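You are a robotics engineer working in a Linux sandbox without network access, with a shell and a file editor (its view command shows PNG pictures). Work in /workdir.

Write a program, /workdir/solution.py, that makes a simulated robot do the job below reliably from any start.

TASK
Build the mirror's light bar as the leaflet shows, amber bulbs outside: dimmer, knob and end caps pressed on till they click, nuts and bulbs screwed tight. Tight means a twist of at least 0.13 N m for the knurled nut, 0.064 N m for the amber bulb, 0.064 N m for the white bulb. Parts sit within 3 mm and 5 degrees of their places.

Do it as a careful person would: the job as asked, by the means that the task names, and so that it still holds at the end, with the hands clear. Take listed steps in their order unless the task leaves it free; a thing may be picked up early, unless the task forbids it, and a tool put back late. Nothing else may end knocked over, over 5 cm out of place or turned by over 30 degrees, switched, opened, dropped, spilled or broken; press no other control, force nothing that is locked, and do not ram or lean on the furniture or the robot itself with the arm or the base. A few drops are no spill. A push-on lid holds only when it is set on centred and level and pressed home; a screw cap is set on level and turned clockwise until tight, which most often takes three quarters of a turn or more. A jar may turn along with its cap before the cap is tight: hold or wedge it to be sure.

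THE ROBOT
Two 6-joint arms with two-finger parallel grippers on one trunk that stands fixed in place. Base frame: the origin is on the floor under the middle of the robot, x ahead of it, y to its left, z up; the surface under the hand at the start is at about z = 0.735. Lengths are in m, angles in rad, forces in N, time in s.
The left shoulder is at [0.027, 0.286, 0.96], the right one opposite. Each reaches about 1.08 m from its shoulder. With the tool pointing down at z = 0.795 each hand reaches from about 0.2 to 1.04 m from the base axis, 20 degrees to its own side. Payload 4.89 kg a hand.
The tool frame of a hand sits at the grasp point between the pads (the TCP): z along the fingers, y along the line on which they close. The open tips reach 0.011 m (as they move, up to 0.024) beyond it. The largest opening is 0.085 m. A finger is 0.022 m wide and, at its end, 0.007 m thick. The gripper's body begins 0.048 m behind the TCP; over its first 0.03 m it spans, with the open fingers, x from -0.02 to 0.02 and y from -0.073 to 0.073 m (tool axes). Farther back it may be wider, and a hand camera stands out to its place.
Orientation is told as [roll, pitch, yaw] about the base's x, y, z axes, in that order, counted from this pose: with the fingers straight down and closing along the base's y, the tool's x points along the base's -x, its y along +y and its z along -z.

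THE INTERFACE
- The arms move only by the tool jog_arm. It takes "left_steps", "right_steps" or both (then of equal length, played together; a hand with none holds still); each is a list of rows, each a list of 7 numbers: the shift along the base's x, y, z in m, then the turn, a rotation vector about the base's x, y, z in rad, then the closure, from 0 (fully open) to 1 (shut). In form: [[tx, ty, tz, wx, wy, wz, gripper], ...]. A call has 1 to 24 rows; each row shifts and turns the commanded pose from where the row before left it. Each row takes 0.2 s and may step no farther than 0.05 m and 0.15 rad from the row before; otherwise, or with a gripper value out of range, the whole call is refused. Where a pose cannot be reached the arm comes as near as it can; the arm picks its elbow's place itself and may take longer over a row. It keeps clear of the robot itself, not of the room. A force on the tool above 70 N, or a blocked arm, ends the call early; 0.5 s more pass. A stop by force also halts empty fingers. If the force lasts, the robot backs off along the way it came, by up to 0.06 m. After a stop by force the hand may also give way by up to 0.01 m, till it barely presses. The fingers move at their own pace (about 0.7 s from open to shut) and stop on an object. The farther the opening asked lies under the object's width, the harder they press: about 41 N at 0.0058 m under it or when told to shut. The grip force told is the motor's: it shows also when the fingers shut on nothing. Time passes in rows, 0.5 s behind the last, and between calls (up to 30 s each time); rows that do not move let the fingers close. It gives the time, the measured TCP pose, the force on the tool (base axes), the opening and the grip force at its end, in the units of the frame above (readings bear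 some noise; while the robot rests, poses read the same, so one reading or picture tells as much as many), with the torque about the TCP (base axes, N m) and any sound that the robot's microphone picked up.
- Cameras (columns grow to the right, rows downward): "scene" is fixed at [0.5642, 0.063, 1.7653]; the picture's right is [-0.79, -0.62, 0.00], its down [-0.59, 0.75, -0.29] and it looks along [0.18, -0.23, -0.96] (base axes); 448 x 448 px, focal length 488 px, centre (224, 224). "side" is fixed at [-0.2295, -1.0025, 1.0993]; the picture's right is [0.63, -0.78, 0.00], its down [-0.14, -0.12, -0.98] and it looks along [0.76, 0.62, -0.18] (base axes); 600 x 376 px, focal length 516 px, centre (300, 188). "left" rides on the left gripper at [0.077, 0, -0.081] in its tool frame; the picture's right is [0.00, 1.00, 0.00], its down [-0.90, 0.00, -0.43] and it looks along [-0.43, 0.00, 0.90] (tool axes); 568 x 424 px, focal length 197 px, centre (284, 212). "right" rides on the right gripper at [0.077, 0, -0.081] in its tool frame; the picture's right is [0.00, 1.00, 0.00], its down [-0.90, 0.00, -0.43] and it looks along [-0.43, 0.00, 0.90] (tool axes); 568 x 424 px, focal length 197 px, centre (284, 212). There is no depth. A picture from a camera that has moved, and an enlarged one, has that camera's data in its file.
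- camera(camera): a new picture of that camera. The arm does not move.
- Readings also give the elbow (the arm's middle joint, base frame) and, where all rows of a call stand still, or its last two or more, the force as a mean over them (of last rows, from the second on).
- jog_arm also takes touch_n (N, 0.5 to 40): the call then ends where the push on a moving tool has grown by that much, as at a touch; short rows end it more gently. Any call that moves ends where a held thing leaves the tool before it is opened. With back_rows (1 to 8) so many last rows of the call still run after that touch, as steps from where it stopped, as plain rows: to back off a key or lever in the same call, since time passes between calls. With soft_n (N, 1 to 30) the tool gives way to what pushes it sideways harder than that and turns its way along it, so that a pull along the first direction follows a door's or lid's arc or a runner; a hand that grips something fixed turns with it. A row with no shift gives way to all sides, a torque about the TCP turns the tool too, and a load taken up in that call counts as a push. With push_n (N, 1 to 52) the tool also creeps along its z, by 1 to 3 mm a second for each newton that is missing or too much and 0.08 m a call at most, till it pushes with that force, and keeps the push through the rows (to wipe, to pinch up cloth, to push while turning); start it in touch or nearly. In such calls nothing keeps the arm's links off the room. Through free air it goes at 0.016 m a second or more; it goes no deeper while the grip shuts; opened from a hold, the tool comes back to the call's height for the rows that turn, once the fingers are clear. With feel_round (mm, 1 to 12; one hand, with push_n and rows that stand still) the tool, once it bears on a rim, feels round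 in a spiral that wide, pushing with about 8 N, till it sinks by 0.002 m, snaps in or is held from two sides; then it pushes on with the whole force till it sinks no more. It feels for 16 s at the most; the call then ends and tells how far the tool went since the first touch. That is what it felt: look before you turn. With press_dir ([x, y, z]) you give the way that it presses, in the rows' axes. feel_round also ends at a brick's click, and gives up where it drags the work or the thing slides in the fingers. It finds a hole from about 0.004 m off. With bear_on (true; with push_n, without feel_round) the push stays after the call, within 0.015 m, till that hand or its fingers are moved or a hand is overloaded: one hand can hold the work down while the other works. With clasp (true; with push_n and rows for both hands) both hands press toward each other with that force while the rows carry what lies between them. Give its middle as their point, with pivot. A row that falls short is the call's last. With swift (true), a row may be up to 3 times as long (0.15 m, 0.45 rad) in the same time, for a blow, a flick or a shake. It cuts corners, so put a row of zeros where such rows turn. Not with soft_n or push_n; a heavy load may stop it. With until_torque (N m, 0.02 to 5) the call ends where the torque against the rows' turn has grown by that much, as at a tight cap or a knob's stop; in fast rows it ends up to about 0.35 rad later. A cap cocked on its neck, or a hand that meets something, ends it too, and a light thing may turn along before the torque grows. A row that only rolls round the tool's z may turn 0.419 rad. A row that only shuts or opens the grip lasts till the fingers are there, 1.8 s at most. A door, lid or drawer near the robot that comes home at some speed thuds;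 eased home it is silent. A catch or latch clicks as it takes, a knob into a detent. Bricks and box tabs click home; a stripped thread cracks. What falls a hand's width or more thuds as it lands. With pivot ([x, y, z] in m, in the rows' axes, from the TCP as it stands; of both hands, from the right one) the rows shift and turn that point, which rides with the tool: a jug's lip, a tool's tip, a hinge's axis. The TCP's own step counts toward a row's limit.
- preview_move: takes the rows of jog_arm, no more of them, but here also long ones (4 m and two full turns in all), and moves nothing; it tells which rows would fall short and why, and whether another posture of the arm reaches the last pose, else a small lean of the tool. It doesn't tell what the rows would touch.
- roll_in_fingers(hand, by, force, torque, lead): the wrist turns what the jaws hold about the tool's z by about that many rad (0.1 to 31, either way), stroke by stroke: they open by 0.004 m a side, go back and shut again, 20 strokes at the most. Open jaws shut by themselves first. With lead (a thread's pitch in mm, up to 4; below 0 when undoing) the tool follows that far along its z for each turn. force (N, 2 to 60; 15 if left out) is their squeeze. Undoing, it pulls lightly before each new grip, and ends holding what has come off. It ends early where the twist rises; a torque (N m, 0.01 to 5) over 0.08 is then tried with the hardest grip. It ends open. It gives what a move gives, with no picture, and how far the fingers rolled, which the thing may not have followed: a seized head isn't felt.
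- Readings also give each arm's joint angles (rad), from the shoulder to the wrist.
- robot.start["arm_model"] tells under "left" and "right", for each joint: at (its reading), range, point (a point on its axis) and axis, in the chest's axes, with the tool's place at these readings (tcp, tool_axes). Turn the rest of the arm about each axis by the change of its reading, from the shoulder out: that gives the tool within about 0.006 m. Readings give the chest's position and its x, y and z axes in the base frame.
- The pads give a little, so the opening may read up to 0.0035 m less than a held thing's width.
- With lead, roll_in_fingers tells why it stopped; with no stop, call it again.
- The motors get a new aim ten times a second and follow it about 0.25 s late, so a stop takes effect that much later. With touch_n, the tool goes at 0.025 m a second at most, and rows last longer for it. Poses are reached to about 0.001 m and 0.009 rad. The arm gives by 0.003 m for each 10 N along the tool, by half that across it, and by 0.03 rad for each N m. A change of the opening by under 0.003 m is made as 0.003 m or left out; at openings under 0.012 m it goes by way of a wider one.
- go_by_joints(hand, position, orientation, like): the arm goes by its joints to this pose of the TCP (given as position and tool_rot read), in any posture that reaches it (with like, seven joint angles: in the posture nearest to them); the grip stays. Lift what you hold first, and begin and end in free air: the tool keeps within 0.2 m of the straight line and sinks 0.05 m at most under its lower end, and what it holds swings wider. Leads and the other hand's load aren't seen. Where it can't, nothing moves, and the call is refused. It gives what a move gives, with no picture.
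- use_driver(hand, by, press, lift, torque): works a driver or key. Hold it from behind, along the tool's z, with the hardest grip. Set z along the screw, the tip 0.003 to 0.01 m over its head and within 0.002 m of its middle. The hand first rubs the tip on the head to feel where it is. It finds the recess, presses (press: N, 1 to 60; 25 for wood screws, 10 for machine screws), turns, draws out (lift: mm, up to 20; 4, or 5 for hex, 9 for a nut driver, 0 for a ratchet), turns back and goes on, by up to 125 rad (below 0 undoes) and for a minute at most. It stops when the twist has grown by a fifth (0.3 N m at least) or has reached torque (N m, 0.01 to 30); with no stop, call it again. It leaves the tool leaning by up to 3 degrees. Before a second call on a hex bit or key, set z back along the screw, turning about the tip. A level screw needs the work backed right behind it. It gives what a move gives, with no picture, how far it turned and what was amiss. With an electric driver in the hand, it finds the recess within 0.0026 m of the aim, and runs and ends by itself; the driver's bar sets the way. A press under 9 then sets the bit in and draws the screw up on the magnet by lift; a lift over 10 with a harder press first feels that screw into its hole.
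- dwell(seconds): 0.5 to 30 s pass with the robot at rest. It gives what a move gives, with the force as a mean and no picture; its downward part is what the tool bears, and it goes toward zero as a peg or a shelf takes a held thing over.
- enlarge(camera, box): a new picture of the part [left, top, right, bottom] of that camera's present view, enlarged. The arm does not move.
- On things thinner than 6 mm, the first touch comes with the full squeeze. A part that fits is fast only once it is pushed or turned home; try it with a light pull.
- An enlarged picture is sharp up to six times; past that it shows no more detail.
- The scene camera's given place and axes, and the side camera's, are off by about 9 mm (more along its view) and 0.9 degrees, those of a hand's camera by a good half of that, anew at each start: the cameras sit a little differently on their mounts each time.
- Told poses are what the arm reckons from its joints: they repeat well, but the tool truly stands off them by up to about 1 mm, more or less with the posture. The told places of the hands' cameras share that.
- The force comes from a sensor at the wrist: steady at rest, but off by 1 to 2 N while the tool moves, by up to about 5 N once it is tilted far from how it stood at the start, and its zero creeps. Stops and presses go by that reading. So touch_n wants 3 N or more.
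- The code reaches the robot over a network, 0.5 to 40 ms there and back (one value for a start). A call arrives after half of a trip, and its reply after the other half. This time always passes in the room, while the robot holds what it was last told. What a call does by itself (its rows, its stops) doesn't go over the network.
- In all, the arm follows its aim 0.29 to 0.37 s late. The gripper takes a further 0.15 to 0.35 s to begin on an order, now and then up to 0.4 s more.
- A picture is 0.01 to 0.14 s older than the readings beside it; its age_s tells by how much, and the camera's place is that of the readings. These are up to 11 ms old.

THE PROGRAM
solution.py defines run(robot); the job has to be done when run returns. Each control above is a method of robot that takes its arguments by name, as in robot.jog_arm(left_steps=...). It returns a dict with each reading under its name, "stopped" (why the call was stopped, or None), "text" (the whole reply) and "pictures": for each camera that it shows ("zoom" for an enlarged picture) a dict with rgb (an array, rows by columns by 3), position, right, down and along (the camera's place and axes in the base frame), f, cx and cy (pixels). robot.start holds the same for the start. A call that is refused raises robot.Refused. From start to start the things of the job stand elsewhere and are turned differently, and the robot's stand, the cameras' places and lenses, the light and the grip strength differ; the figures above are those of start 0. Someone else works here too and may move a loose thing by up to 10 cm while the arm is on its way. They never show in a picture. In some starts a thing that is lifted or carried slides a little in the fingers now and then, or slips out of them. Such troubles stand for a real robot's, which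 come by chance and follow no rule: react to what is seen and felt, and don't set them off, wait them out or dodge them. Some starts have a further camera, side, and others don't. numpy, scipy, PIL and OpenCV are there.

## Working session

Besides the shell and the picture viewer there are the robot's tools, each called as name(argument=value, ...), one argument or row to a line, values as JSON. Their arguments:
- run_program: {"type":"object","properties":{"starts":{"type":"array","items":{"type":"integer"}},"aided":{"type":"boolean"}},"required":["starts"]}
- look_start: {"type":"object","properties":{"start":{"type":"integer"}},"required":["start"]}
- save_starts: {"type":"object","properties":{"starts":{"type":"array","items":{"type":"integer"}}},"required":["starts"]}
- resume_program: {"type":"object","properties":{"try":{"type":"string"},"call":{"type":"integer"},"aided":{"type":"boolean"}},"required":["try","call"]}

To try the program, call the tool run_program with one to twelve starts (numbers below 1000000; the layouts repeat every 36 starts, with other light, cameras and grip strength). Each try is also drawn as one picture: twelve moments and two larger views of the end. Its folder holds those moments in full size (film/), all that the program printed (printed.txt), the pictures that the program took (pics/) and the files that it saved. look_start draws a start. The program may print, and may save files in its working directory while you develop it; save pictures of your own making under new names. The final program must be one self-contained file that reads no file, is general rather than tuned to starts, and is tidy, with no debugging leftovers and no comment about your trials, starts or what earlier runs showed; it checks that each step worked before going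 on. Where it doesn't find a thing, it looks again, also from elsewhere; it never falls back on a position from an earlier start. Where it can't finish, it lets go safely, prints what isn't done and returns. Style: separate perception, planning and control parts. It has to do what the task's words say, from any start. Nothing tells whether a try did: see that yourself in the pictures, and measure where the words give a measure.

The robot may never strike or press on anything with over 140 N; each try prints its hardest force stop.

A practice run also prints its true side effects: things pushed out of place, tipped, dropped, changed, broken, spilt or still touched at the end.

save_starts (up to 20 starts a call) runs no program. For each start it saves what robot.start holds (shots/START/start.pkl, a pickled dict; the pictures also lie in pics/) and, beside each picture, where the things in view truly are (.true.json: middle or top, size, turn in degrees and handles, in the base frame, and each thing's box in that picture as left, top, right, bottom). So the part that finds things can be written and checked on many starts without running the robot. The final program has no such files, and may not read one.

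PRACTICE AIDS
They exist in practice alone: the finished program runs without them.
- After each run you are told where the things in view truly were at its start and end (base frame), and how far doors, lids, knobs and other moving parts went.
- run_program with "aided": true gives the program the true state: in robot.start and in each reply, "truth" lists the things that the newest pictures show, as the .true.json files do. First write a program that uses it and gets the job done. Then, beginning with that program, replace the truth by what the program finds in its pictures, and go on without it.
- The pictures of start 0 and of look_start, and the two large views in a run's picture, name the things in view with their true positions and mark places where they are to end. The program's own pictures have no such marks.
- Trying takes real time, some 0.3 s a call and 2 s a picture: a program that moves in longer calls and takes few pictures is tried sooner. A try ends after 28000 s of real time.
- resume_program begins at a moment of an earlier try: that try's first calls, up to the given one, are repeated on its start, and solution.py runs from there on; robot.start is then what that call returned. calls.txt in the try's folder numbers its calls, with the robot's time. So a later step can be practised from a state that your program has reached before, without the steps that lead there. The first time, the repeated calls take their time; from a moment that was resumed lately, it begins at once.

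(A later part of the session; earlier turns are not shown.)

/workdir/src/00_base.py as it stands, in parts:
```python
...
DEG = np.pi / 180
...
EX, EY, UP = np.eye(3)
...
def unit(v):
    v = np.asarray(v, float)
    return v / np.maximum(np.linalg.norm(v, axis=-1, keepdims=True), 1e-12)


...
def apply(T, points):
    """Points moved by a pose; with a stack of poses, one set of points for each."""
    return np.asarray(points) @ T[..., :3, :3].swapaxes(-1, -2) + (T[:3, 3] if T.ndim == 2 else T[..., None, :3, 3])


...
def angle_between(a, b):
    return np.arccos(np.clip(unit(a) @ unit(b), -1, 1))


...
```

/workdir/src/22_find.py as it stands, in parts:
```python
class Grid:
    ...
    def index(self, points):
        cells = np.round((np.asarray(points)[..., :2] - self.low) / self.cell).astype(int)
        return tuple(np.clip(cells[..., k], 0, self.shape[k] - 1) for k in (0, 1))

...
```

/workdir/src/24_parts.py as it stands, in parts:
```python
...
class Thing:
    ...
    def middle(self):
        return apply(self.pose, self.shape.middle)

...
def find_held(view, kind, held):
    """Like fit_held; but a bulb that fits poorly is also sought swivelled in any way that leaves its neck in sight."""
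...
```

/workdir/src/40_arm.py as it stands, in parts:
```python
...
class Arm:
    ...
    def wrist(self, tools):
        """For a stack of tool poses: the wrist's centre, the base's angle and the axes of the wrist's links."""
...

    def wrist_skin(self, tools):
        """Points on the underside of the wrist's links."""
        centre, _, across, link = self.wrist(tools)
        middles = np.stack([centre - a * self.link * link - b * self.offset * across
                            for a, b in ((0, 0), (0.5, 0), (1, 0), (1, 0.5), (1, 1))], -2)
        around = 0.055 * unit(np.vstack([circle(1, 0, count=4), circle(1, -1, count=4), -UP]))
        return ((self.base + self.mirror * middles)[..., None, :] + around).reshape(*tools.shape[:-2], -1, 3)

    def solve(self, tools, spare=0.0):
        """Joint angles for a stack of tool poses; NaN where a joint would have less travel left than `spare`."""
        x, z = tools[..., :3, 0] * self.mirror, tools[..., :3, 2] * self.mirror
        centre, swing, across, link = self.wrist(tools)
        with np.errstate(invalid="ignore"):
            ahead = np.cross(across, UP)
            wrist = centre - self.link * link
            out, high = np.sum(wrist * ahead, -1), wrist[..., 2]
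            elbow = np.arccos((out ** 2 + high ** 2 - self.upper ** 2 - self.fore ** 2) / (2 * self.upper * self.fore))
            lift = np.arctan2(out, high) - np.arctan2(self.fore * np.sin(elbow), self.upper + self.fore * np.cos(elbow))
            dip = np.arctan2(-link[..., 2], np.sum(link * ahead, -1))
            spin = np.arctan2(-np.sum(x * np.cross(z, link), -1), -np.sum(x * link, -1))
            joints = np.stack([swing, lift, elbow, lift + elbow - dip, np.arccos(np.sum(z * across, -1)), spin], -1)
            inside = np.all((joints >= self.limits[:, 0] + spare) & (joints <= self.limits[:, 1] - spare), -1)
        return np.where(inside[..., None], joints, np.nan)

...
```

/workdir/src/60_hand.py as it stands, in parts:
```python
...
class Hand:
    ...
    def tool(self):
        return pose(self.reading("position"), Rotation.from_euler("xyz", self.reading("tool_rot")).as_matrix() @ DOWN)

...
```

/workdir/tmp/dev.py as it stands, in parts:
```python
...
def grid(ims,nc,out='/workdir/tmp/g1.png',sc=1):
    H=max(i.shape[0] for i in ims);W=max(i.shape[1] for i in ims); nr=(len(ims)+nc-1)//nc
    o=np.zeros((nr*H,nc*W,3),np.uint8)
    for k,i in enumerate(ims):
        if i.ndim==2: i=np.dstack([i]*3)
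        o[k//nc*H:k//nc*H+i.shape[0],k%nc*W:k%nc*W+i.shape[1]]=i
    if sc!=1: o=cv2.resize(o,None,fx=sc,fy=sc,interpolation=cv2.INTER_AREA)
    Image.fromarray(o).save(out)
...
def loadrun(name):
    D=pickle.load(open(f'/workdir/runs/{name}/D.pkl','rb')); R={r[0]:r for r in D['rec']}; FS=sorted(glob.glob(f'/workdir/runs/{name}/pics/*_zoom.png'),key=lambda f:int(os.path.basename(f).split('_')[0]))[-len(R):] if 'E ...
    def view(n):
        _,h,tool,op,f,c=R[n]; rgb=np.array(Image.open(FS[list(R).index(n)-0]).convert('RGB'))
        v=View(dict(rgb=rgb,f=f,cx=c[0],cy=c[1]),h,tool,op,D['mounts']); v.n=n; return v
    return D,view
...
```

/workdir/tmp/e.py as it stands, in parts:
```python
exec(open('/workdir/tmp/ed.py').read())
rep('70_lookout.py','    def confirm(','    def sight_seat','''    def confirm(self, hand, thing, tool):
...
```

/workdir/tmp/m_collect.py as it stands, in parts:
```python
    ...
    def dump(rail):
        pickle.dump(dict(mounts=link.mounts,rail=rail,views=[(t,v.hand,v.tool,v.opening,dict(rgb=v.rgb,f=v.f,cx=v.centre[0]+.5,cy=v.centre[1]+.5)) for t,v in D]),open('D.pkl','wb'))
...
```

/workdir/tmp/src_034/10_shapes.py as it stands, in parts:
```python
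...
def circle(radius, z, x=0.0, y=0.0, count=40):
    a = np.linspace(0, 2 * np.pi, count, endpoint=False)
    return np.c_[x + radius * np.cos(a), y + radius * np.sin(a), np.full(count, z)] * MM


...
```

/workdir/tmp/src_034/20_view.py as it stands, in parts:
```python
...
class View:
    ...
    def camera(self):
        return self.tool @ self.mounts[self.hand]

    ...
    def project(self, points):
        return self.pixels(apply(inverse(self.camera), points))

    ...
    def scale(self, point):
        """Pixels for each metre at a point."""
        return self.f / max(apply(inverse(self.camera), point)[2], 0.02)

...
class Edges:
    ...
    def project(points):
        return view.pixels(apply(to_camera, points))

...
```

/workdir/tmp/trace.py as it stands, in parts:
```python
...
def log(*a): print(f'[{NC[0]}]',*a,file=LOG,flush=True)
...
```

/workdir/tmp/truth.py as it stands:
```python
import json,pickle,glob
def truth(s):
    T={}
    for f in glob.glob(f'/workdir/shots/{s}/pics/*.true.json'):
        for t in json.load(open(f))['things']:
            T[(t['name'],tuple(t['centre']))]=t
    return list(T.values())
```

View /workdir/tmp/g1.png

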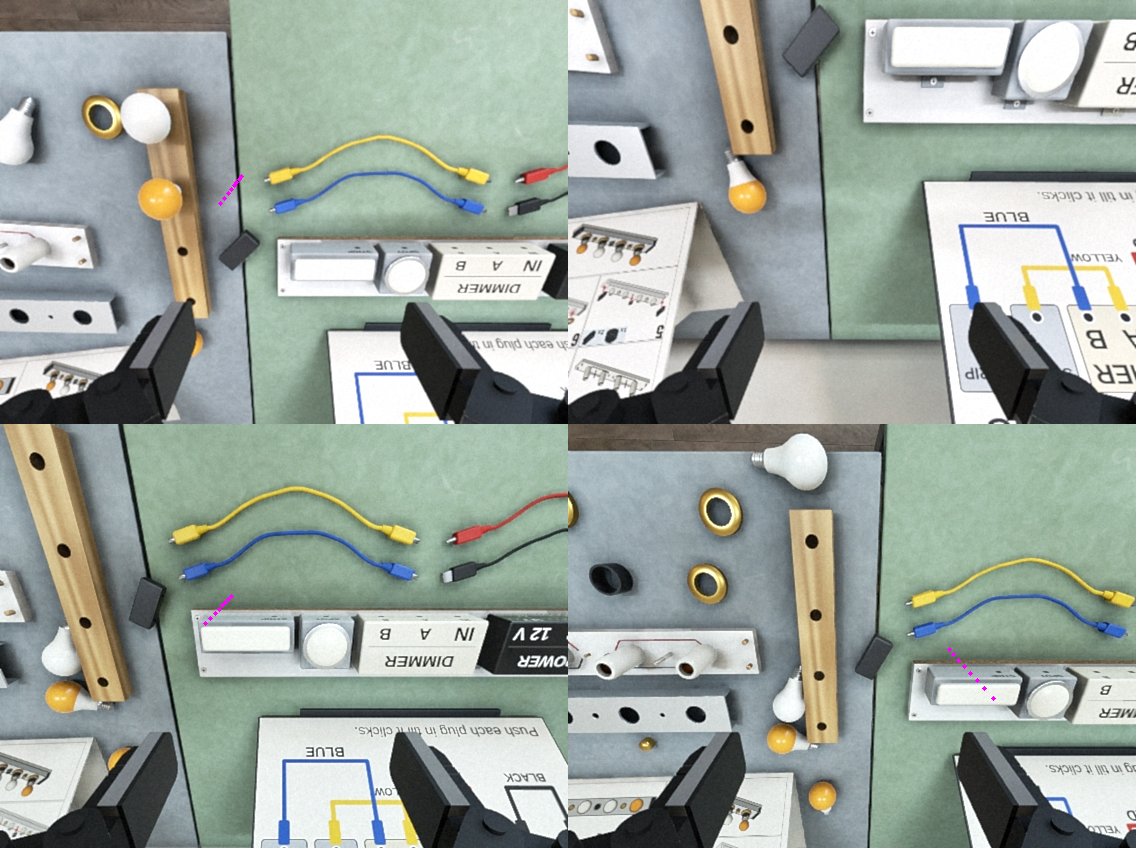

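```bash
cd /workdir && cat tmp/ed.py; cp -r src tmp/src_036; python3 - <<'E'
exec(open('/workdir/tmp/ed.py').read())
p='/workdir/src/40_arm.py'; s=open(p).read()
a=s.index('    def wrist_skin'); b=s.index('    def solve')
s=s[:a]+'''    def wrist_skin(self, tools):
        """Points on the underside of the wrist's links and of the forearm's end, which are taken as a row of balls."""
        centre, _, across, link = self.wrist(tools)
        around = unit(np.vstack([circle(1, 0, count=6), circle(1, -0.6, count=9), circle(1, -1.7, count=5), -UP]))
        balls = [(0, 0, 0.055), (0.5, 0, 0.06)] + [(1, b, 0.072) for b in np.linspace(0, 1, 5)]
        middles = [self.base + self.mirror * (centre - a * self.link * link - b * self.offset * across)
                   for a, b, _ in balls]
        return np.concatenate([middle[..., None, :] + ball[2] * around for middle, ball in zip(middles, balls)], -2)

'''+s[b:]
open(p,'w').write(s)
E
python3 tmp/e6.py | grep clearance | cut -c1-60; tmp/lg.sh 036_start53 423 462; python3 tmp/e3.py 03
```

```text
def sub(f,a,b):
    f='/workdir/src/'+f; s=open(f).read(); assert s.count(a)==1,(f,s.count(a),a); open(f,'w').write(s.replace(a,b))
def rep(f,start,end,b):
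    """replace from start marker up to (not including) end marker"""
    f='/workdir/src/'+f; s=open(f).read(); assert s.count(start)==1,(f,s.count(start),start); i=s.index(start); j=s.index(end,i+1) if end else len(s); open(f,'w').write(s[:i]+b+s[j:])
036_start56 skin clearance -0.0010004043579101562 [('rack', 
024_start14 skin clearance 0.038970404609831547 [('rack', ar
[423] rail True [1.2 -0.1 0 ] 0.34 sup 0.86 n 174 [0.18 0.18]
[423] seated? [-0.8 0.1 0.7 0. 0. 0. ] 1.00
[423] MOVE 964s white bulb right at [0.569, -0.045] tilt 37,37 cost 0.8 -> the white bulb at -48 mm
[427] part white bulb [-0.8 -0.5 0. 0. 0 0.1] merit 0.62 sup 0.83
[429] r t z 28.2 F [0.5 1.9 0.6] op 0.0581 
[429] feel err [0.2 -0.4 -0.4 -0.1 0.2 -0.2]
[429] grip err [0.2 -0.4 -0.4 -0.1 0.2 -0.2]
[430] opening 0.1 force 24.2
[433] held white bulb fit [0.3 -0.6 0.4 0.4 0.4 -0.4] sup 0.72 n 107 spread [0.6 0.1 0.1 0.6 0.9 2.6]
[433] rail True [-0.5 0.3 0.1] -0.1 sup 0.82 n 243 [0.11 0.19]
[435] held white bulb fit [0.1 0 -0.1 -0.1 0.6 -0.3] sup 0.78 n 121 spread [0.5 0.1 0.2 0.3 0.8 2.5]
[437] r t z 137.5 F [1.4 -0.1 2.9] op 0.0441 TOUCH stopped in row 3 (right hand)=the force on the tool changed by as much as was asked; the commanded pose now lies on the row's line, as far 
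[437] feel err [-0.2 0.2 14.7 -0.1 0.1 -0.1]
[438] r {'push_n': 8} z 137.1 F [0.4 1.1 7.5] op 0.0441 
[439] eased z 137.2 [1.2 0.1 3.9]
[440] r {'push_n': 8, 'feel_round': 5} z 128.0 F [1.8 0.3 2.7] op 0.0441 it sank and bears again, or is held from two sides the right tool went since the first touch=[0.0037, 0.0029, -0.0092
[440] eased z 128.0 [1.8 0.3 2.7]
[440] inserted True [4.4 2.8 10.7 1.9 0.5 0 ]
[442] r {} z 172.7 F [1.2 -0.5 0.6] op 0.0513 thud, thud, thud 
[445] r t z 126.5 F [1.1 1.1 1. ] op 0.0585 
[445] feel err [0.6 0.2 -0.1 0. -0.2 0.3]
[445] grip err [0.6 0.2 -0.1 0. -0.2 0.3]
[446] SETBACK the white bulb is not between the fingers
120 first touch hist [ 0  2 86 15  2  4  5  4  1] lateral pct [0.5 1.  5.2] z [ 8.2  8.7  9.5 10.8 12.5]
Counter({'37': 23, '0': 10, '39': 9, '49': 9, '38': 8, '50': 6, '69': 4, '67': 4, '74': 4, '40': 3, '51': 3, '66': 2, '57': 2, '54': 2, '32': 2, '71': 2, '52': 2, '64': 2, '63': 2, '12': 2, '48': 2, '62': 1, '72': 1, '41': 1, '42': 1, '26': 1, '35': 1, '75': 1, '43': 1, '56': 1, '44': 1, '31': 1, '76': 1, '30': 1, '2': 1, '59': 1, '68': 1, '34': 1})
031_start2 463 ('37', '42') 14.7 2.7 9.7 2 True 1 []
031_start27 498 ('45', '35') 11.9 0.7 10.0 1 False 1 []
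031_start31 409 ('22', '67') 10.6 0.7 9.0 2 False 1 []
031_start31 438 ('0', '0') 20.7 7.8 12.0 2 True 1 ['the white bulb at +48 mm is not seen in its place']
031_start31 519 ('37', '38') 14.5 3.5 10.8 2 True 1 []
031_start31 567 ('37', '39') 15.2 4.9 9.6 2 True 1 []
031_start35 488 ('37', '37') 12.5 0.6 9.2 1 False 1 []
033_start3 444 ('0', '74') 11.0 0.7 8.3 1 False 1 []
033_start3 475 ('37', '37') 9.9 0.4 10.5 1 False 1 []
033_start6 534 ('37', '38') 12.0 0.4 9.7 1 False 1 []
033_start7 510 ('37', '40') 12.0 0.8 9.4 1 False 1 []
033_start7 558 ('37', '37') 7.8 1.5 13.2 0 False 1 []
033_start8 608 ('37', '37') 5.7 2.3 11.1 0 False 1 ['the white bulb is not between the fingers']
033_start9 574 ('37', '37') 13.8 3.8 8.7 2 True 1 []
036_start53 440 ('37', '37') 14.7 5.2 10.7 2 True 1 ['the white bulb is not between the fingers']
036_start53 519 ('37', '37') 4.5 0.7 9.9 0 False 1 ['no way is found to bring the white bulb at -48 mm']
036_start88 551 ('30', '69') 9.7 0.8 8.1 2 False 1 []
036_start88 613 ('25', '49') 10.9 0.4 9.1 1 False 1 []
036_start88 646 ('22', '54') 7.2 0.3 12.6 0 False 1 []
```

```bash
cd /workdir && sed -n 1,400p src/24_parts.py
```

```text
@dataclass(eq=False)
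class Thing:
    kind: str
    pose: np.ndarray
    merit: float = 1.0  # how well the pictures agree with it
    evidence: float = 0.0  # how strongly they speak against its being the other way up

    @property
    def shape(self):
        return SHAPES[self.kind]

    @property
    def middle(self):
        return apply(self.pose, self.shape.middle)

    @property
    def points(self):
        return apply(self.pose, self.shape.points)

    @property
    def samples(self):
        """A few points all around it."""
        return self.points[::max(len(self.points) // 30, 1)]

    @property
    def upright(self):
        return self.pose[2, 2] > 0.9

    @property
    def propped(self):
        """Whether it rests on something else than the bare bench alone."""
        rests = [resting(self.kind, roll)[2, 2] for roll, _, _ in RESTS.get(self.kind, [(0, 0, 0)])]
        return self.points[:, 2].min() > TABLE + 0.004 or np.abs(np.abs(rests) - abs(self.pose[2, 2])).min() > 0.1

    def solids(self, tone=None):
        return self.shape.at(self.pose, tone)

    def overlaps(self, other):
        """Whether one of the two has its middle, or much of its main piece, within the other's main piece."""
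        def inside(a, b):
            points = apply(inverse(b.pose) @ a.pose, (a.shape.solids[0].points + a.shape.middle) / 2)
            planes = b.shape.solids[0].planes
            return np.mean(np.all(points @ planes[:, :3].T + planes[:, 3] < 0, 1)) > 0.15
        return inside(self, other) or inside(other, self)


def solids_of(things):
    return [solid for thing in things for solid in thing.solids()]


def lattice(xs, ys, zs):
    return np.array(list(itertools.product(xs, ys, zs))) * MM


def bulb_marks(tint):
    return [(tint, lathe([(14, 4), (8, 12)], count=10), 1), ("white", lathe([(5, -20), (4, -32)], count=6), 0.6)]


# Points within each kind of part, with the tint that pictures show there and its weight; below 0: they don't show it.
MARKS = {
    "cover": [("bare", lattice(np.linspace(-180, 180, 19), (-20, 20), (20,)), -1)],
    "rack": [("wood", lattice(np.linspace(-144, 144, 19), (-14, 14), (22,)), 1)],
    "dimmer": [("green", lattice((-17, -8, 0, 8, 17), (-9, 0, 9), (4, 9, 14)), 1)],
    "cap": [("black", lattice((-24, -12, 0, 12, 24), (-4, 4), (5, 14, 23)), 1)],
    "nut": [("brass", lathe([(5, 4), (5, 10)], count=8), 1)],
    "knob": [("black", lathe([(8, 4), (8, 12)], count=8), 1)],
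    "sleeve": [("black", lathe([(14.5, 7), (14.5, 15)], count=12), 1)],
    "rosette": [("brass", circle(18.8, 6, count=20), 1), ("brass", circle(4, 5, count=6), -0.7)],
    "amber bulb": bulb_marks("amber"),
    "white bulb": bulb_marks("white"),
}


def resting(kind, roll):
    """A part's pose on the bench, with its middle over the origin, when it is rolled about its own x axis."""
    axes, shape = turn(EX * roll), SHAPES[kind]
    return pose(np.r_[-(axes @ shape.middle)[:2], -(shape.points @ axes.T)[:, 2].min()], axes)


# How each kind may rest on the bench: the roll, the number of headings to try over a full turn, and how likely it is.
RESTS = {
    "dimmer": [(90 * DEG, 24, 1.0), (0, 24, 0.95)],
    "cap": [(90 * DEG, 24, 1.0), (0, 24, 1.0)],
    "nut": [(0, 1, 1.0), (90 * DEG, 12, 0.85)],
    "knob": [(0, 1, 1.0), (90 * DEG, 12, 0.85)],
    "sleeve": [(0, 1, 1.0), (90 * DEG, 24, 0.9)],
    "rosette": [(0, 1, 1.0), (180 * DEG, 1, 0.95)],
    "amber bulb": [(90 * DEG - BULB_LEAN, 24, 1.0)],
    "white bulb": [(90 * DEG - BULB_LEAN, 24, 1.0)],
}


def tint_map(masks, tint, height):
    """Where all of some views show a tint in their masked pixels, on a level plane over the bench."""
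    lack, count = np.zeros((2, *BENCH.shape), np.float32)
    for view, mask in masks.items():
        pixels = BENCH.pixels(view, TABLE + height)
        seen = view.sample(mask, pixels, nearest=True)
        lack += (1 - view.tint(tint, pixels)) ** 2 * seen
        count += seen
    return (1 - np.sqrt(lack / np.maximum(count, 1))) * (count > 0)


def cap_pairs(views):
    """Guesses at the rail's pose from two black patches as far apart as its end caps."""
    black = tint_map({view: view.clear for view in views}, "black", COVER_TOP * MM)
    patches = correlate(black, BENCH.annulus(0, 29)) - correlate(black, BENCH.annulus(32, 38))
    spots = [BENCH.xy[cell] for cell in BENCH.peaks(patches * WITHIN_REACH, 0.15, 0.02, 30)]
    return [flat((a + b) / 2, heading((b - a) * np.sign(b[1] - a[1]))) for a, b in itertools.combinations(spots, 2)
            if abs(np.linalg.norm(b - a) - np.ptp(CAP_PLACES) * MM) < 0.02]


def stencil(points):
    """A filter that takes the mean over some places around a cell."""
    cells = np.round(points[:, :2] / BENCH.cell).astype(int)
    reach = np.abs(cells).max()
    kernel = np.zeros((2 * reach + 1,) * 2, np.float32)
    np.add.at(kernel, tuple((cells + reach).T), 1 / len(cells))
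    return kernel


def guess_parts(masks, kind):
    """Guesses at parts of a kind: where their tints fill their footprint, but not its surroundings."""
    guesses = []
    for roll, headings, likely in RESTS[kind]:
        rest = resting(kind, roll)
        height = apply(rest, SHAPES[kind].middle)[2]
        maps = {tint: tint_map(masks, tint, height) for tint in {mark[0] for mark in MARKS[kind]}}
        rim, outward = silhouette(apply(rest, SHAPES[kind].solids[0].points), lambda points: points[:, :2], 0.004)
        marks = [(tint, apply(rest, points), weight) for tint, points, weight in MARKS[kind]]
        marks.append((marks[0][0], rim + 0.007 * np.c_[outward, 0 * rim[:, 0]], -sum(max(m[2], 0) for m in marks)))
        best, yaws = np.zeros((2, *BENCH.shape), np.float32)
        for yaw in np.arange(headings) * 2 * np.pi / headings:
            score = sum(weight * correlate(maps[tint], stencil(points @ turn(UP * yaw).T))
                        for tint, points, weight in marks)
            yaws[score > best] = yaw
            best = np.maximum(best, score)
        for cell in BENCH.peaks(best * WITHIN_REACH, 0.15, 0.012, 40):
            for reverse in (0, np.pi) if kind == "dimmer" and roll else (0,):
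                guesses.append(Thing(kind, flat(BENCH.xy[cell], yaws[cell] + reverse) @ rest, likely))
    return guesses


def settle(views, guess, turns, shifts):
    """For each turn of a guess about its middle, the shift where its outline has the most contrast; the best first."""
    about, views, scored = pose(guess.middle), best_views(views, guess, 4), []
    for axes in turns:
        place, score = about @ pose(axes=axes) @ inverse(about) @ guess.pose, np.zeros(len(shifts))
        for view in views:
            points, normals, tones = visible_outline(view, guess.shape, inverse(view.camera) @ place, [])
            if len(points):
                pixels = view.project(apply(place, points)[:, None] + shifts)
                step = normals[:, None] * max(0.002 * view.scale(guess.middle), 2)
                score += np.clip(view.ink(pixels - step, tones) - view.ink(pixels + step, tones), 0, 0.3).mean(0)
        scored.append((score.max(), shifted(place, shifts[score.argmax()])))
    return [Thing(guess.kind, place) for _, place in sorted(scored, key=lambda pair: -pair[0])]


def settle_on_bench(views, guess):
    yaws = (0,) if guess.upright and guess.kind not in ("cap", "dimmer") else np.arange(-3, 4) * 14 * DEG
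    shifts = lattice(range(-12, 13, 2), range(-12, 13, 2), (0,))
    return settle(views, guess, [turn(UP * yaw) for yaw in yaws], shifts)[0]


def purity(views, thing, others):
    """How well the pictures show a part's tints where it stands (0 to 1); None where no picture shows the place."""
    shares = []
    for view in views:
        hiding, eye = view.around(thing.points, others), view.camera[:3, 3]
        share, facing = 1.0, unit(eye - thing.middle) @ thing.pose[:3, 2]
        second_hidden = abs(facing) < 0.5 if thing.kind == "rosette" else thing.upright  # its hole, or a bulb's neck
        for tint, points, weight in MARKS[thing.kind][:1 if second_hidden else 2]:
            points = apply(thing.pose, points)
            seen = view.shows(points)
            for solid in hiding:
                seen &= solid.entry(eye, points, 0.001) > 0.97
            if seen.mean() < 0.5:
                break
            alike = (tint, "glare") if tint == "brass" and weight > 0 else (tint,)  # brass may mirror a lamp
            found = np.max([view.tint(name, view.project(points[seen])) for name in alike], 0).mean()
            share *= 1 - abs(weight) * (1 - found if weight > 0 else found)
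        else:
            shares.append(share)
    return float(np.median(shares)) if shares else None


def best_views(views, thing, count):
    """The nearest views that show all or most of a part."""
    shown = {view: view.shows(thing.points[::5]).mean() for view in views}
    return sorted((view for view in views if shown[view] > 0.65),
                  key=lambda view: -view.scale(thing.middle) * shown[view] ** 4)[:count]


# How far a part may be from a guess (shifts, then turns) when it rests on the bench, and when something props it up.
ON_BENCH = (0.005, 0.005, 0.0003, 1e-5, 1e-5, 0.2)
PROPPED = (0.005, 0.005, 0.003, 0.15, 0.15, 0.3)


def refit_part(views, guess, others, sigmas=ON_BENCH):
    """A part fitted to the pictures from a guess; its merit tells how well edges and tints agree with it."""
    views = best_views(views, guess, 6)
    if not views:
        return replace(guess, merit=0.0)
    place, fit = fit_on_bench(views, guess.shape, guess.pose, (4, 3, 2, 1.5), sigmas, others)
    pure = purity(views, Thing(guess.kind, place), others) or 0
    return replace(guess, pose=place, merit=fit.support * np.sqrt(pure) * (1 - 0.25 / len(views) ** 2))


def refit_around(views, guess, others, sigmas=ON_BENCH):
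    """Like refit_part; but a weak fit may have caught on a wrong edge, so it is also tried from each side."""
    best = refit_part(views, guess, others, sigmas)
    for distance in (3, 7):
        if 0.2 < best.merit < 0.65:
            shifts = circle(distance, 0, count=4) @ turn(UP * heading(best.pose[:, 0])).T
            tries = [refit_part(views, replace(best, pose=shifted(best.pose, shift)), others, sigmas)
                     for shift in shifts]
            best = max([best] + tries, key=lambda thing: thing.merit + 0.05 * (thing is best))
    return best


# Black parts that only their holes tell top from bottom: the holes' places, and the half spans of the faces, in mm.
HOLED_FACES = {"cap": ((-17, 17), (25, 5)), "knob": ((0,), (7, 7))}


def hole_evidence(view, thing, others):
    """Above 0 if the picture shows holes in a part's bottom face, below 0 if it shows that face plain."""
    places, (long, short) = HOLED_FACES[thing.kind]
    face = apply(thing.pose, lattice(range(-long, long + 1, 2), range(-short, short + 1, 2), (0,)))
    eye = view.camera[:3, 3]
    facing = unit(eye - face.mean(0)) @ -thing.pose[:3, 2]
    hidden = any((solid.entry(eye, face, 0.001) < 0.99).any() for solid in view.around(face, others))
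    if facing < 0.25 or hidden or not view.shows(face).all():
        return 0.0
    light, shifts = view.smooth.mean(2), lattice(range(-3, 4), range(-3, 4), (0,))[:, None]

    def ring(radius, x):
        return view.sample(light, view.project(apply(thing.pose, circle(radius, 0, x, count=16) + shifts)))

    ratios = [ring(1.5, x).mean(1) / np.maximum(np.percentile(ring(6, x), 30, axis=1), 1) for x in places]
    return (1 - 2 * ramp(np.mean(ratios, 0).min(), 0.65, 0.95)) * ramp(facing * view.scale(thing.middle), 200, 700)


def dome_evidence(view, thing):
    """Above 0 if the picture shows a rosette's top face domed, below 0 if it shows that face evenly shaded and flat."""
    facing = unit(view.camera[:3, 3] - thing.middle) @ thing.pose[:3, 2]
    if facing < 0.6 or not view.shows(thing.samples).all():
        return 0.0
    light = np.log(view.smooth[..., :2].mean(2) + 10)
    rings = [view.sample(light, view.project(apply(thing.pose, circle(r, 9, count=24)))) for r in (17, 18.8, 20.6)]
    shading = np.percentile(np.ptp(rings, axis=0), 65)
    return (2 * ramp(shading, 0.05, 0.15) - 1) * ramp(facing * view.scale(thing.middle), 500, 1000)


def right_way_up(views, thing, others):
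    """A part, turned over if all pictures so far speak for that."""
    over = replace(thing, pose=thing.pose @ pose(2 * thing.shape.middle, turn(EX * np.pi)))
    evidence = thing.evidence
    if thing.kind in HOLED_FACES:
        evidence += sum(hole_evidence(view, thing, others) - hole_evidence(view, over, others) for view in views)
    elif thing.kind == "rosette":
        evidence += sum(dome_evidence(view, thing) - dome_evidence(view, over) for view in views)
    return replace(over, evidence=-evidence) if evidence < -0.1 else replace(thing, evidence=evidence)


def refit_nearby(view, thing, others):
    """A known part in a new picture. If it fits poorly where it was, it may have been nudged or have rolled."""
    if thing.kind == "cover":
        place, fit = fit_on_bench([view], thing.shape, thing.pose, (5, 3, 2, 1.2), others=others)
        return Thing(thing.kind, place, (fit.support - 0.1) * (fit.count > 40))
    best = refit_around([view], thing, others)
    if best.merit < 0.5 and best_views([view], thing, 1):
        moved = refit_around([view], replace(thing, pose=settle_on_bench([view], thing).pose), others)
        best = moved if moved.merit > max(best.merit + 0.12, 0.4) else best
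    return right_way_up([view], best, others)


def find_long_part(views, kind, others):
    """The cover or the rack among other solids, or None."""
    guesses, fitted = [], []
    for guess, view in long_part_guesses(views, kind):
        if len(guesses) < 10 and all(gap(guess, other) > 0.02 for other in guesses):
            if (purity([view], Thing(kind, guess), others) or 0) > 0.5:
                guesses.append(guess)
    for guess in guesses:
        place, fit = fit_on_bench(views, SHAPES[kind], guess, (6, 3, 2, 1.5), others=others)
        if fit.support > 0.35:
            fitted.append(Thing(kind, place, fit.support * (purity(views, Thing(kind, place), others) or 0) ** 2))
    return max(fitted, key=lambda thing: thing.merit, default=None)


def find_parts(views, wanted, known):
    """The best matches to the wanted parts (a list of kinds) that stand apart from the known things."""
    others = solids_of(known)
    masks = {view: view.beside(others) for view in views}
    guesses = [guess for kind in set(wanted) for guess in guess_parts(masks, kind)]
    guesses += [Thing(kind, rack.pose @ pose((x * MM, 0, RACK_TOP * MM + 0.04)))
                for rack in known if rack.kind == "rack" for x in RACK_HOLES for kind in set(wanted) if "bulb" in kind]
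    fitted = []
    for guess in guesses:
        if not any(map(guess.overlaps, known)) and (purity(best_views(views, guess, 6), guess, others) or 0) > 0.2:
            settled = settle_on_bench(views, guess)
            for sigmas, likely in [(ON_BENCH, 1.0)] + [(PROPPED, 0.85)] * ("bulb" in guess.kind):
                fitted.append(refit_around(views, settled, others, sigmas))
                fitted[-1].merit *= likely * guess.merit
    found, wanted = [], list(wanted)
    for thing in sorted(fitted, key=lambda thing: -thing.merit):
        if thing.merit > 0.4 and thing.kind in wanted and not any(map(thing.overlaps, found + known)):
            found.append(right_way_up(views, thing, others))
            wanted.remove(thing.kind)
    return found


def blobs(views, kind, screens):
    """Points over the bench where, beside some solids, all pictures show a patch of a part's tint and size."""
    masks, heights = {view: view.beside(screens) for view in views}, np.arange(8, 100, 6) * MM
    radius = np.ptp(SHAPES[kind].solids[0].points, axis=0).max() / 2 / MM
    patch, around = BENCH.annulus(0, radius), BENCH.annulus(radius + 4, radius + 10)
    maps = (tint_map(masks, MARKS[kind][0][0], height) for height in heights)
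    scores = np.dstack([correlate(tints, patch) - correlate(tints, around) for tints in maps])
    cells = BENCH.peaks(scores.max(2) * WITHIN_REACH, 0.12, 0.02, 6)
    return [np.r_[BENCH.xy[cell], TABLE + heights[scores[cell].argmax()]] for cell in cells]


def find_stray(views, kind, known):
    """A part that has come to rest in any pose, on the bench or on the known things; or None."""
    alike = [thing for thing in known if thing.kind in MARKS and MARKS[thing.kind][0][0] == MARKS[kind][0][0]]
    others = solids_of(known)
    turns, shifts = Rotation.random(300, random_state=0).as_matrix(), lattice(*[range(-9, 10, 3)] * 3)
    fitted = []
    for point in blobs(views, kind, others) + blobs(views, kind, solids_of(alike)):
        guesses = settle(views, Thing(kind, pose(point - SHAPES[kind].middle)), turns, shifts)[:5]
        best = max((refit_part(views, guess, others, PROPPED) for guess in guesses), key=lambda thing: thing.merit)
        fitted.append(refit_around(views, best, others, PROPPED))
    fitted = [thing for thing in fitted if thing.merit > 0.45 and not any(map(thing.overlaps, alike))]
    return right_way_up(views, max(fitted, key=lambda thing: thing.merit), others) if fitted else None


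def fit_held(view, kind, held):
    """A held part's pose in the tool's frame, and its fit. It may slide along the pads, most of all downward."""
    shape, down, wobble = SHAPES[kind], -view.tool[2, :3], (0.01, 0.03, 0.01)
    pivot = pose(apply(held, shape.middle), turn(EY * np.arctan2(down[0], down[2])))
    if "bulb" in kind:  # it swivels on its globe, and in the hand's shade its white may look dark
        pivot[:3, 3], wobble = held[:3, 3], (0.05, 0.04, 0.05)
        shape = Shape([solid.moved(pose(), YELLOW if solid.tone == YELLOW else DARK_OR_PALE) for solid in shape.solids])
    fingers = [Solid(points).moved(inverse(held)) for points in gripper_pieces(view.opening)[:6]]
    to_camera = inverse(view.mounts[view.hand])

    def placed(x):
        return pivot @ nudge(x) @ inverse(pivot) @ held

    fit = fit_edges([Sighting(view, shape, lambda x: to_camera @ placed(x), fingers, in_hand=True)],
                    (0.0008, 0.0005, 0.004, *wobble), np.array([3, 2, 1.2, 1]) * MM)
    return placed(fit.x), fit


def find_held(view, kind, held):
    """Like fit_held; but a bulb that fits poorly is also sought swivelled in any way that leaves its neck in sight."""
    first = fit_held(view, kind, held)
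    if "bulb" not in kind or first[1].support > 0.7:
        return first
    swivels = [turn(turn(UP * yaw) @ EX * angle * DEG) for angle in (12, 24, 36, 50) for yaw in YAWS[::3]]
    others = [fit_held(view, kind, held @ pose(axes=axes)) for axes in swivels]
    sight = unit((held - view.mounts[view.hand])[:3, 3])
    return max([first] + [pair for pair in others if abs(pair[0][:3, 2] @ sight) < 0.75],
               key=lambda pair: pair[1].support * pair[1].count * (1.4 if pair is first else 1))


def find_on_axis(views, kind, place, top, others):
    """A part that stands at a place, or up to `top` above it; its merit is the share of its outline that shows."""
    fitted = []
    for height in np.arange(0, top + 0.002, 0.004):
        found, fit = fit_on_bench(views, SHAPES[kind], shifted(place, height * UP), (2.5, 1.5, 1.2),
                                  (0.001, 0.001, 0.001, 0.02, 0.02, 0.01), others)
        fitted.append(Thing(kind, found, fit.support * (fit.count > 15) - 3 * height))
    return max(fitted, key=lambda thing: thing.merit)
```

```bash
cd /workdir && cat > tmp/e9.py <<'E'
exec(open('/workdir/tmp/dev.py').read())
ims=[]
for run,n in (('036_start53',440),('031_start2',463),('031_start31',519),('031_start31',567),('033_start9',574),('031_start35',488)):
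    D,view=loadrun(run); ev=[e for e in D['ev'] if e[0]=='held' and e[1]<n][-1]; v=view(ev[1])
    held,fit=find_held(v,ev[2],ev[3]); T=v.tool@held
    c=v.project(apply(T,np.array([[0,0,-0.03]])))[0].astype(int); S=3
    im=cv2.resize(v.rgb,None,fx=S,fy=S,interpolation=cv2.INTER_CUBIC)
    for z,r in ((-39,10),(-55,7),(-60,2.5)):
        for q in v.project(apply(T,circle(r,z,count=24))):
            cv2.circle(im,tuple(int(a) for a in (q+.5)*S),1,(0,255,0),-1)
    im=np.pad(im,((300,300),(300,300),(0,0)))[c[1]*S+300-210:c[1]*S+300+210,c[0]*S+300-190:c[0]*S+300+190]
    print(run,n,'sight-axis angle',angle_between(T[:3,2],v.camera[:3,3]-apply(T,(0,0,-.06)))/DEG, v.scale(apply(T,(0,0,-.06))))
    ims.append(im)
grid(ims,3)
E
python3 tmp/e9.py
```

```text
036_start53 440 sight-axis angle 44.484204676270856 2038.3080781490214
031_start2 463 sight-axis angle 52.578654927521896 2142.836935454591
031_start31 519 sight-axis angle 47.71210499047417 1872.0613369677017
031_start31 567 sight-axis angle 57.09297478188219 2129.1328960589226
033_start9 574 sight-axis angle 54.63567604125782 2015.0128142990427
031_start35 488 sight-axis angle 52.703641536044174 2248.111054161732
```

View /workdir/tmp/g1.png

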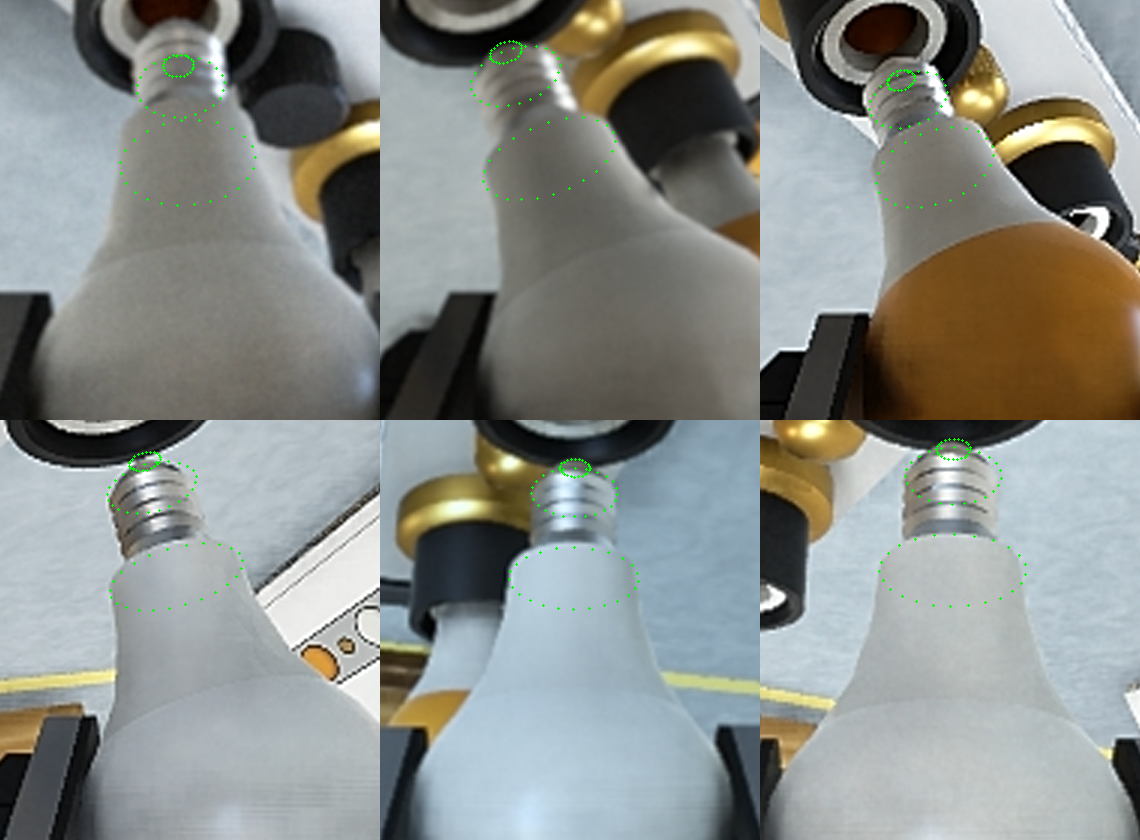

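```bash
cd /workdir && sed -n 95,230p src/20_view.py; nproc; cat > tmp/e10.py <<'E'
exec(open('/workdir/tmp/dev.py').read())
out=[]
for f in sorted(glob.glob('runs/02[6-9]_start*/log.txt')+glob.glob('runs/03*_start*/log.txt')):
    run=f[5:-8]
    try: D,view=loadrun(run)
    except Exception as e: continue
    for blk in open(f).read().split(' MOVE ')[1:]:
        head=blk.split('\n')[0]
        if not re.search(r'-> the \w+ bulb',head) or 'inserted' not in blk: continue
        pre=blk.split('inserted')[0]; num=lambda s:np.array(re.findall(r'-?\d+\.?\d*',s),float)
        fe=num(re.findall(r'feel err (\[.*?\])',pre)[-1]); n=int(re.findall(r'\[(\d+)\]\s+inserted',blk)[0])
        ins=num(re.search(r'inserted \w+ (\[.*?\])',blk).group(1))
        ev=[e for e in D['ev'] if e[0]=='held' and e[1]<n][-1]
        try: v=view(ev[1])
        except Exception: continue
        out.append((run,n,ev[2],ev[3],fe[2]+5.4,ins[2],(dict(rgb=v.rgb,f=v.f,cx=v.centre[0]+.5,cy=v.centre[1]+.5),v.hand,v.tool,v.opening,D['mounts'])))
pickle.dump(out,open('tmp/insbulbs.pkl','wb')); print(len(out))
E
python3 tmp/e10.py
```

```text
    def beside(self, solids):
        """A mask of the pixels that neither the gripper nor any of some solids covers."""
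        mask, to_camera = self.clear.copy(), inverse(self.camera)
        for solid in solids:
            if len(corners := solid.before(to_camera)):
                self.paint(mask, corners, 0)
        return mask

    def shows(self, points):
        return self.sample(self.clear, self.project(points), nearest=True) > 0

    def around(self, points, solids):
        """Those of some solids that overlap a set of points in the picture, or nearly do."""
        pixels, margin = self.project(points), 0.006 * self.scale(points[0])
        low, high = pixels.min(0) - margin, pixels.max(0) + margin
        spans = ((solid, self.project(solid.points)) for solid in solids)
        return [solid for solid, span in spans if np.all(span.max(0) > low) and np.all(span.min(0) < high)]

    def paint(self, image, points, value):
        """Fill the outline of a convex set of points."""
        hull = cv2.convexHull(np.clip(self.project(points), -2e4, 2e4).astype(np.float32))
        cv2.fillConvexPoly(image, np.round(hull * 16).astype(np.int32), value, shift=4)


@dataclass
class Edges:
    """Points of a shape's outline, with where the picture shows them."""
    points: np.ndarray
    normals: np.ndarray
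    found: np.ndarray
    tried: int


def visible_outline(view, shape, to_camera, blockers):
    """Points, normals and tones of the outlines of a shape that nothing hides."""
    def project(points):
        return view.pixels(apply(to_camera, points))

    eye = inverse(to_camera)[:3, 3]
    rows = [np.zeros((0, 6))]
    for piece in shape.solids + shape.bores:
        is_bore = isinstance(piece, Bore)
        if piece.tone and is_bore and piece.faces(eye) and apply(to_camera, piece.rims[0])[:, 2].min() > 0.01:
            points, normals = piece.outline(project, 3.0)
        elif piece.tone and not is_bore and len(corners := piece.before(to_camera)):
            points, normals = silhouette(corners, project, 3.0)
        else:
            continue
        keep = np.all((project(points) > 2) & (project(points) < view.size - 3), 1)
        for other in shape.solids + blockers:
            if not keep.any():
                break
            if other is not piece and not (is_bore and other is piece.piece):
                limit = np.inf if other.tone == piece.tone and not is_bore else 0.997
                keep[keep] = ~(other.entry(eye, points[keep], 0.0002) < limit)
        rows.append(np.c_[points, normals, np.full(len(points), piece.tone)][keep])
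    rows = np.vstack(rows)
    return rows[:, :3], rows[:, 3:5], rows[:, 5]


def find_edges(view, shape, to_camera, reach, blockers=(), in_hand=False):
    """Search the picture across a shape's outline, up to `reach` to either side."""
    points, normals, tones = visible_outline(view, shape, to_camera, list(blockers))
    if not len(points):
        return Edges(points, normals, np.zeros((0, 2)), 0)
    in_camera = apply(to_camera, points)
    pixels = view.pixels(in_camera)
    widths = np.maximum(reach * view.f / in_camera[:, 2], 2.5)[:, None]
    offsets = np.arange(-np.ceil(widths.max()) - 2, np.ceil(widths.max()) + 2.1, 0.5)
    line = pixels[:, None] + offsets[:, None] * normals[:, None]
    along = normals[:, None, ::-1] * (1, -1)
    ink = sum(view.ink(line + k * along, tones) for k in (-1, 0, 1)) / 3
    free = view.sample(np.ones_like(view.clear) if in_hand else view.clear, line, nearest=True) > 0
    free &= np.all((line > 1) & (line < view.size - 2), 2)
    drop = (ink[:, :-4] - ink[:, 4:]) * (free[:, :-4] & free[:, 4:])
    drop[tones == DARK_OR_PALE] = np.abs(drop[tones == DARK_OR_PALE])
    offsets = offsets[2:-2]
    peaks = (drop >= np.roll(drop, 1, 1)) & (drop >= np.roll(drop, -1, 1)) & (np.abs(offsets) <= widths)
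    merit = np.sqrt(np.maximum(drop, 0)) * peaks * (1 - 0.5 * (offsets / widths) ** 2)
    best = np.clip(merit.argmax(1), 1, len(offsets) - 2)
    rows = np.arange(len(points))
    before, top, after = drop[rows, best - 1], drop[rows, best], drop[rows, best + 1]
    offset = offsets[best] + 0.25 * (before - after) / np.minimum(before - 2 * top + after, -1e-6)
    seen = free[:, free.shape[1] // 2]
    good = seen & (top > 0.045) & (merit[rows, best] > 0)
    return Edges(points[good], normals[good], (pixels + offset[:, None] * normals)[good], int(seen.sum()))


@dataclass
class Sighting:
    """A shape in a view; `to_camera` gives its pose in the camera's frame for the numbers being fitted."""
    view: View
    shape: Shape
    to_camera: callable
    blockers: tuple = ()
    in_hand: bool = False


@dataclass
class Fit:
    x: np.ndarray
    support: float
    count: int
    spread: np.ndarray


def fit_edges(sightings, sigmas, reaches):
    """Find the numbers, near zero within their sigmas, that lay the shapes' outlines on the pictures' edges."""
    sigmas = np.asarray(sigmas, float)
    x, normal = np.zeros(len(sigmas)), np.eye(len(sigmas))
    for reach in reaches:
        edges = [find_edges(s.view, s.shape, s.to_camera(x * sigmas), reach, s.blockers, s.in_hand) for s in sightings]
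        tried = sum(e.tried for e in edges)
        if sum(len(e.points) for e in edges) < 8:
            return Fit(x * sigmas, 0.0, 0, sigmas)
        scales = np.concatenate([s.view.f / apply(s.to_camera(x * sigmas), e.points)[:, 2]
                                 for s, e in zip(sightings, edges)])

        def misses(x):
            return np.concatenate([
                np.sum((s.view.pixels(apply(s.to_camera(x * sigmas), e.points)) - e.found) * e.normals, 1)
                for s, e in zip(sightings, edges)])

        noise = np.hypot(0.7, 0.0002 * scales)
        miss = misses(x)
        jacobian = np.array([(misses(x + 1e-3 * axis) - miss) * 1e3 for axis in np.eye(len(x))]).T
        step = np.zeros(len(x))
        for width in np.geomspace(0.7, 0.2, 6):
            weight = 1 / (1 + ((miss + jacobian @ step) / np.maximum(width * reach * scales, 0.6)) ** 2) ** 2
            weight /= 4 * noise ** 2
            normal = jacobian.T @ (weight[:, None] * jacobian) + np.eye(len(x))
            step = -np.linalg.solve(normal, jacobian.T @ (weight * miss) + x)
        x = x + step
    close = np.abs(misses(x)) < np.hypot(1.0, 0.0005 * scales)
    return Fit(x * sigmas, close.sum() / max(tried, 1), int(close.sum()),
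               np.sqrt(np.diag(np.linalg.inv(normal))) * sigmas)
2
180
```

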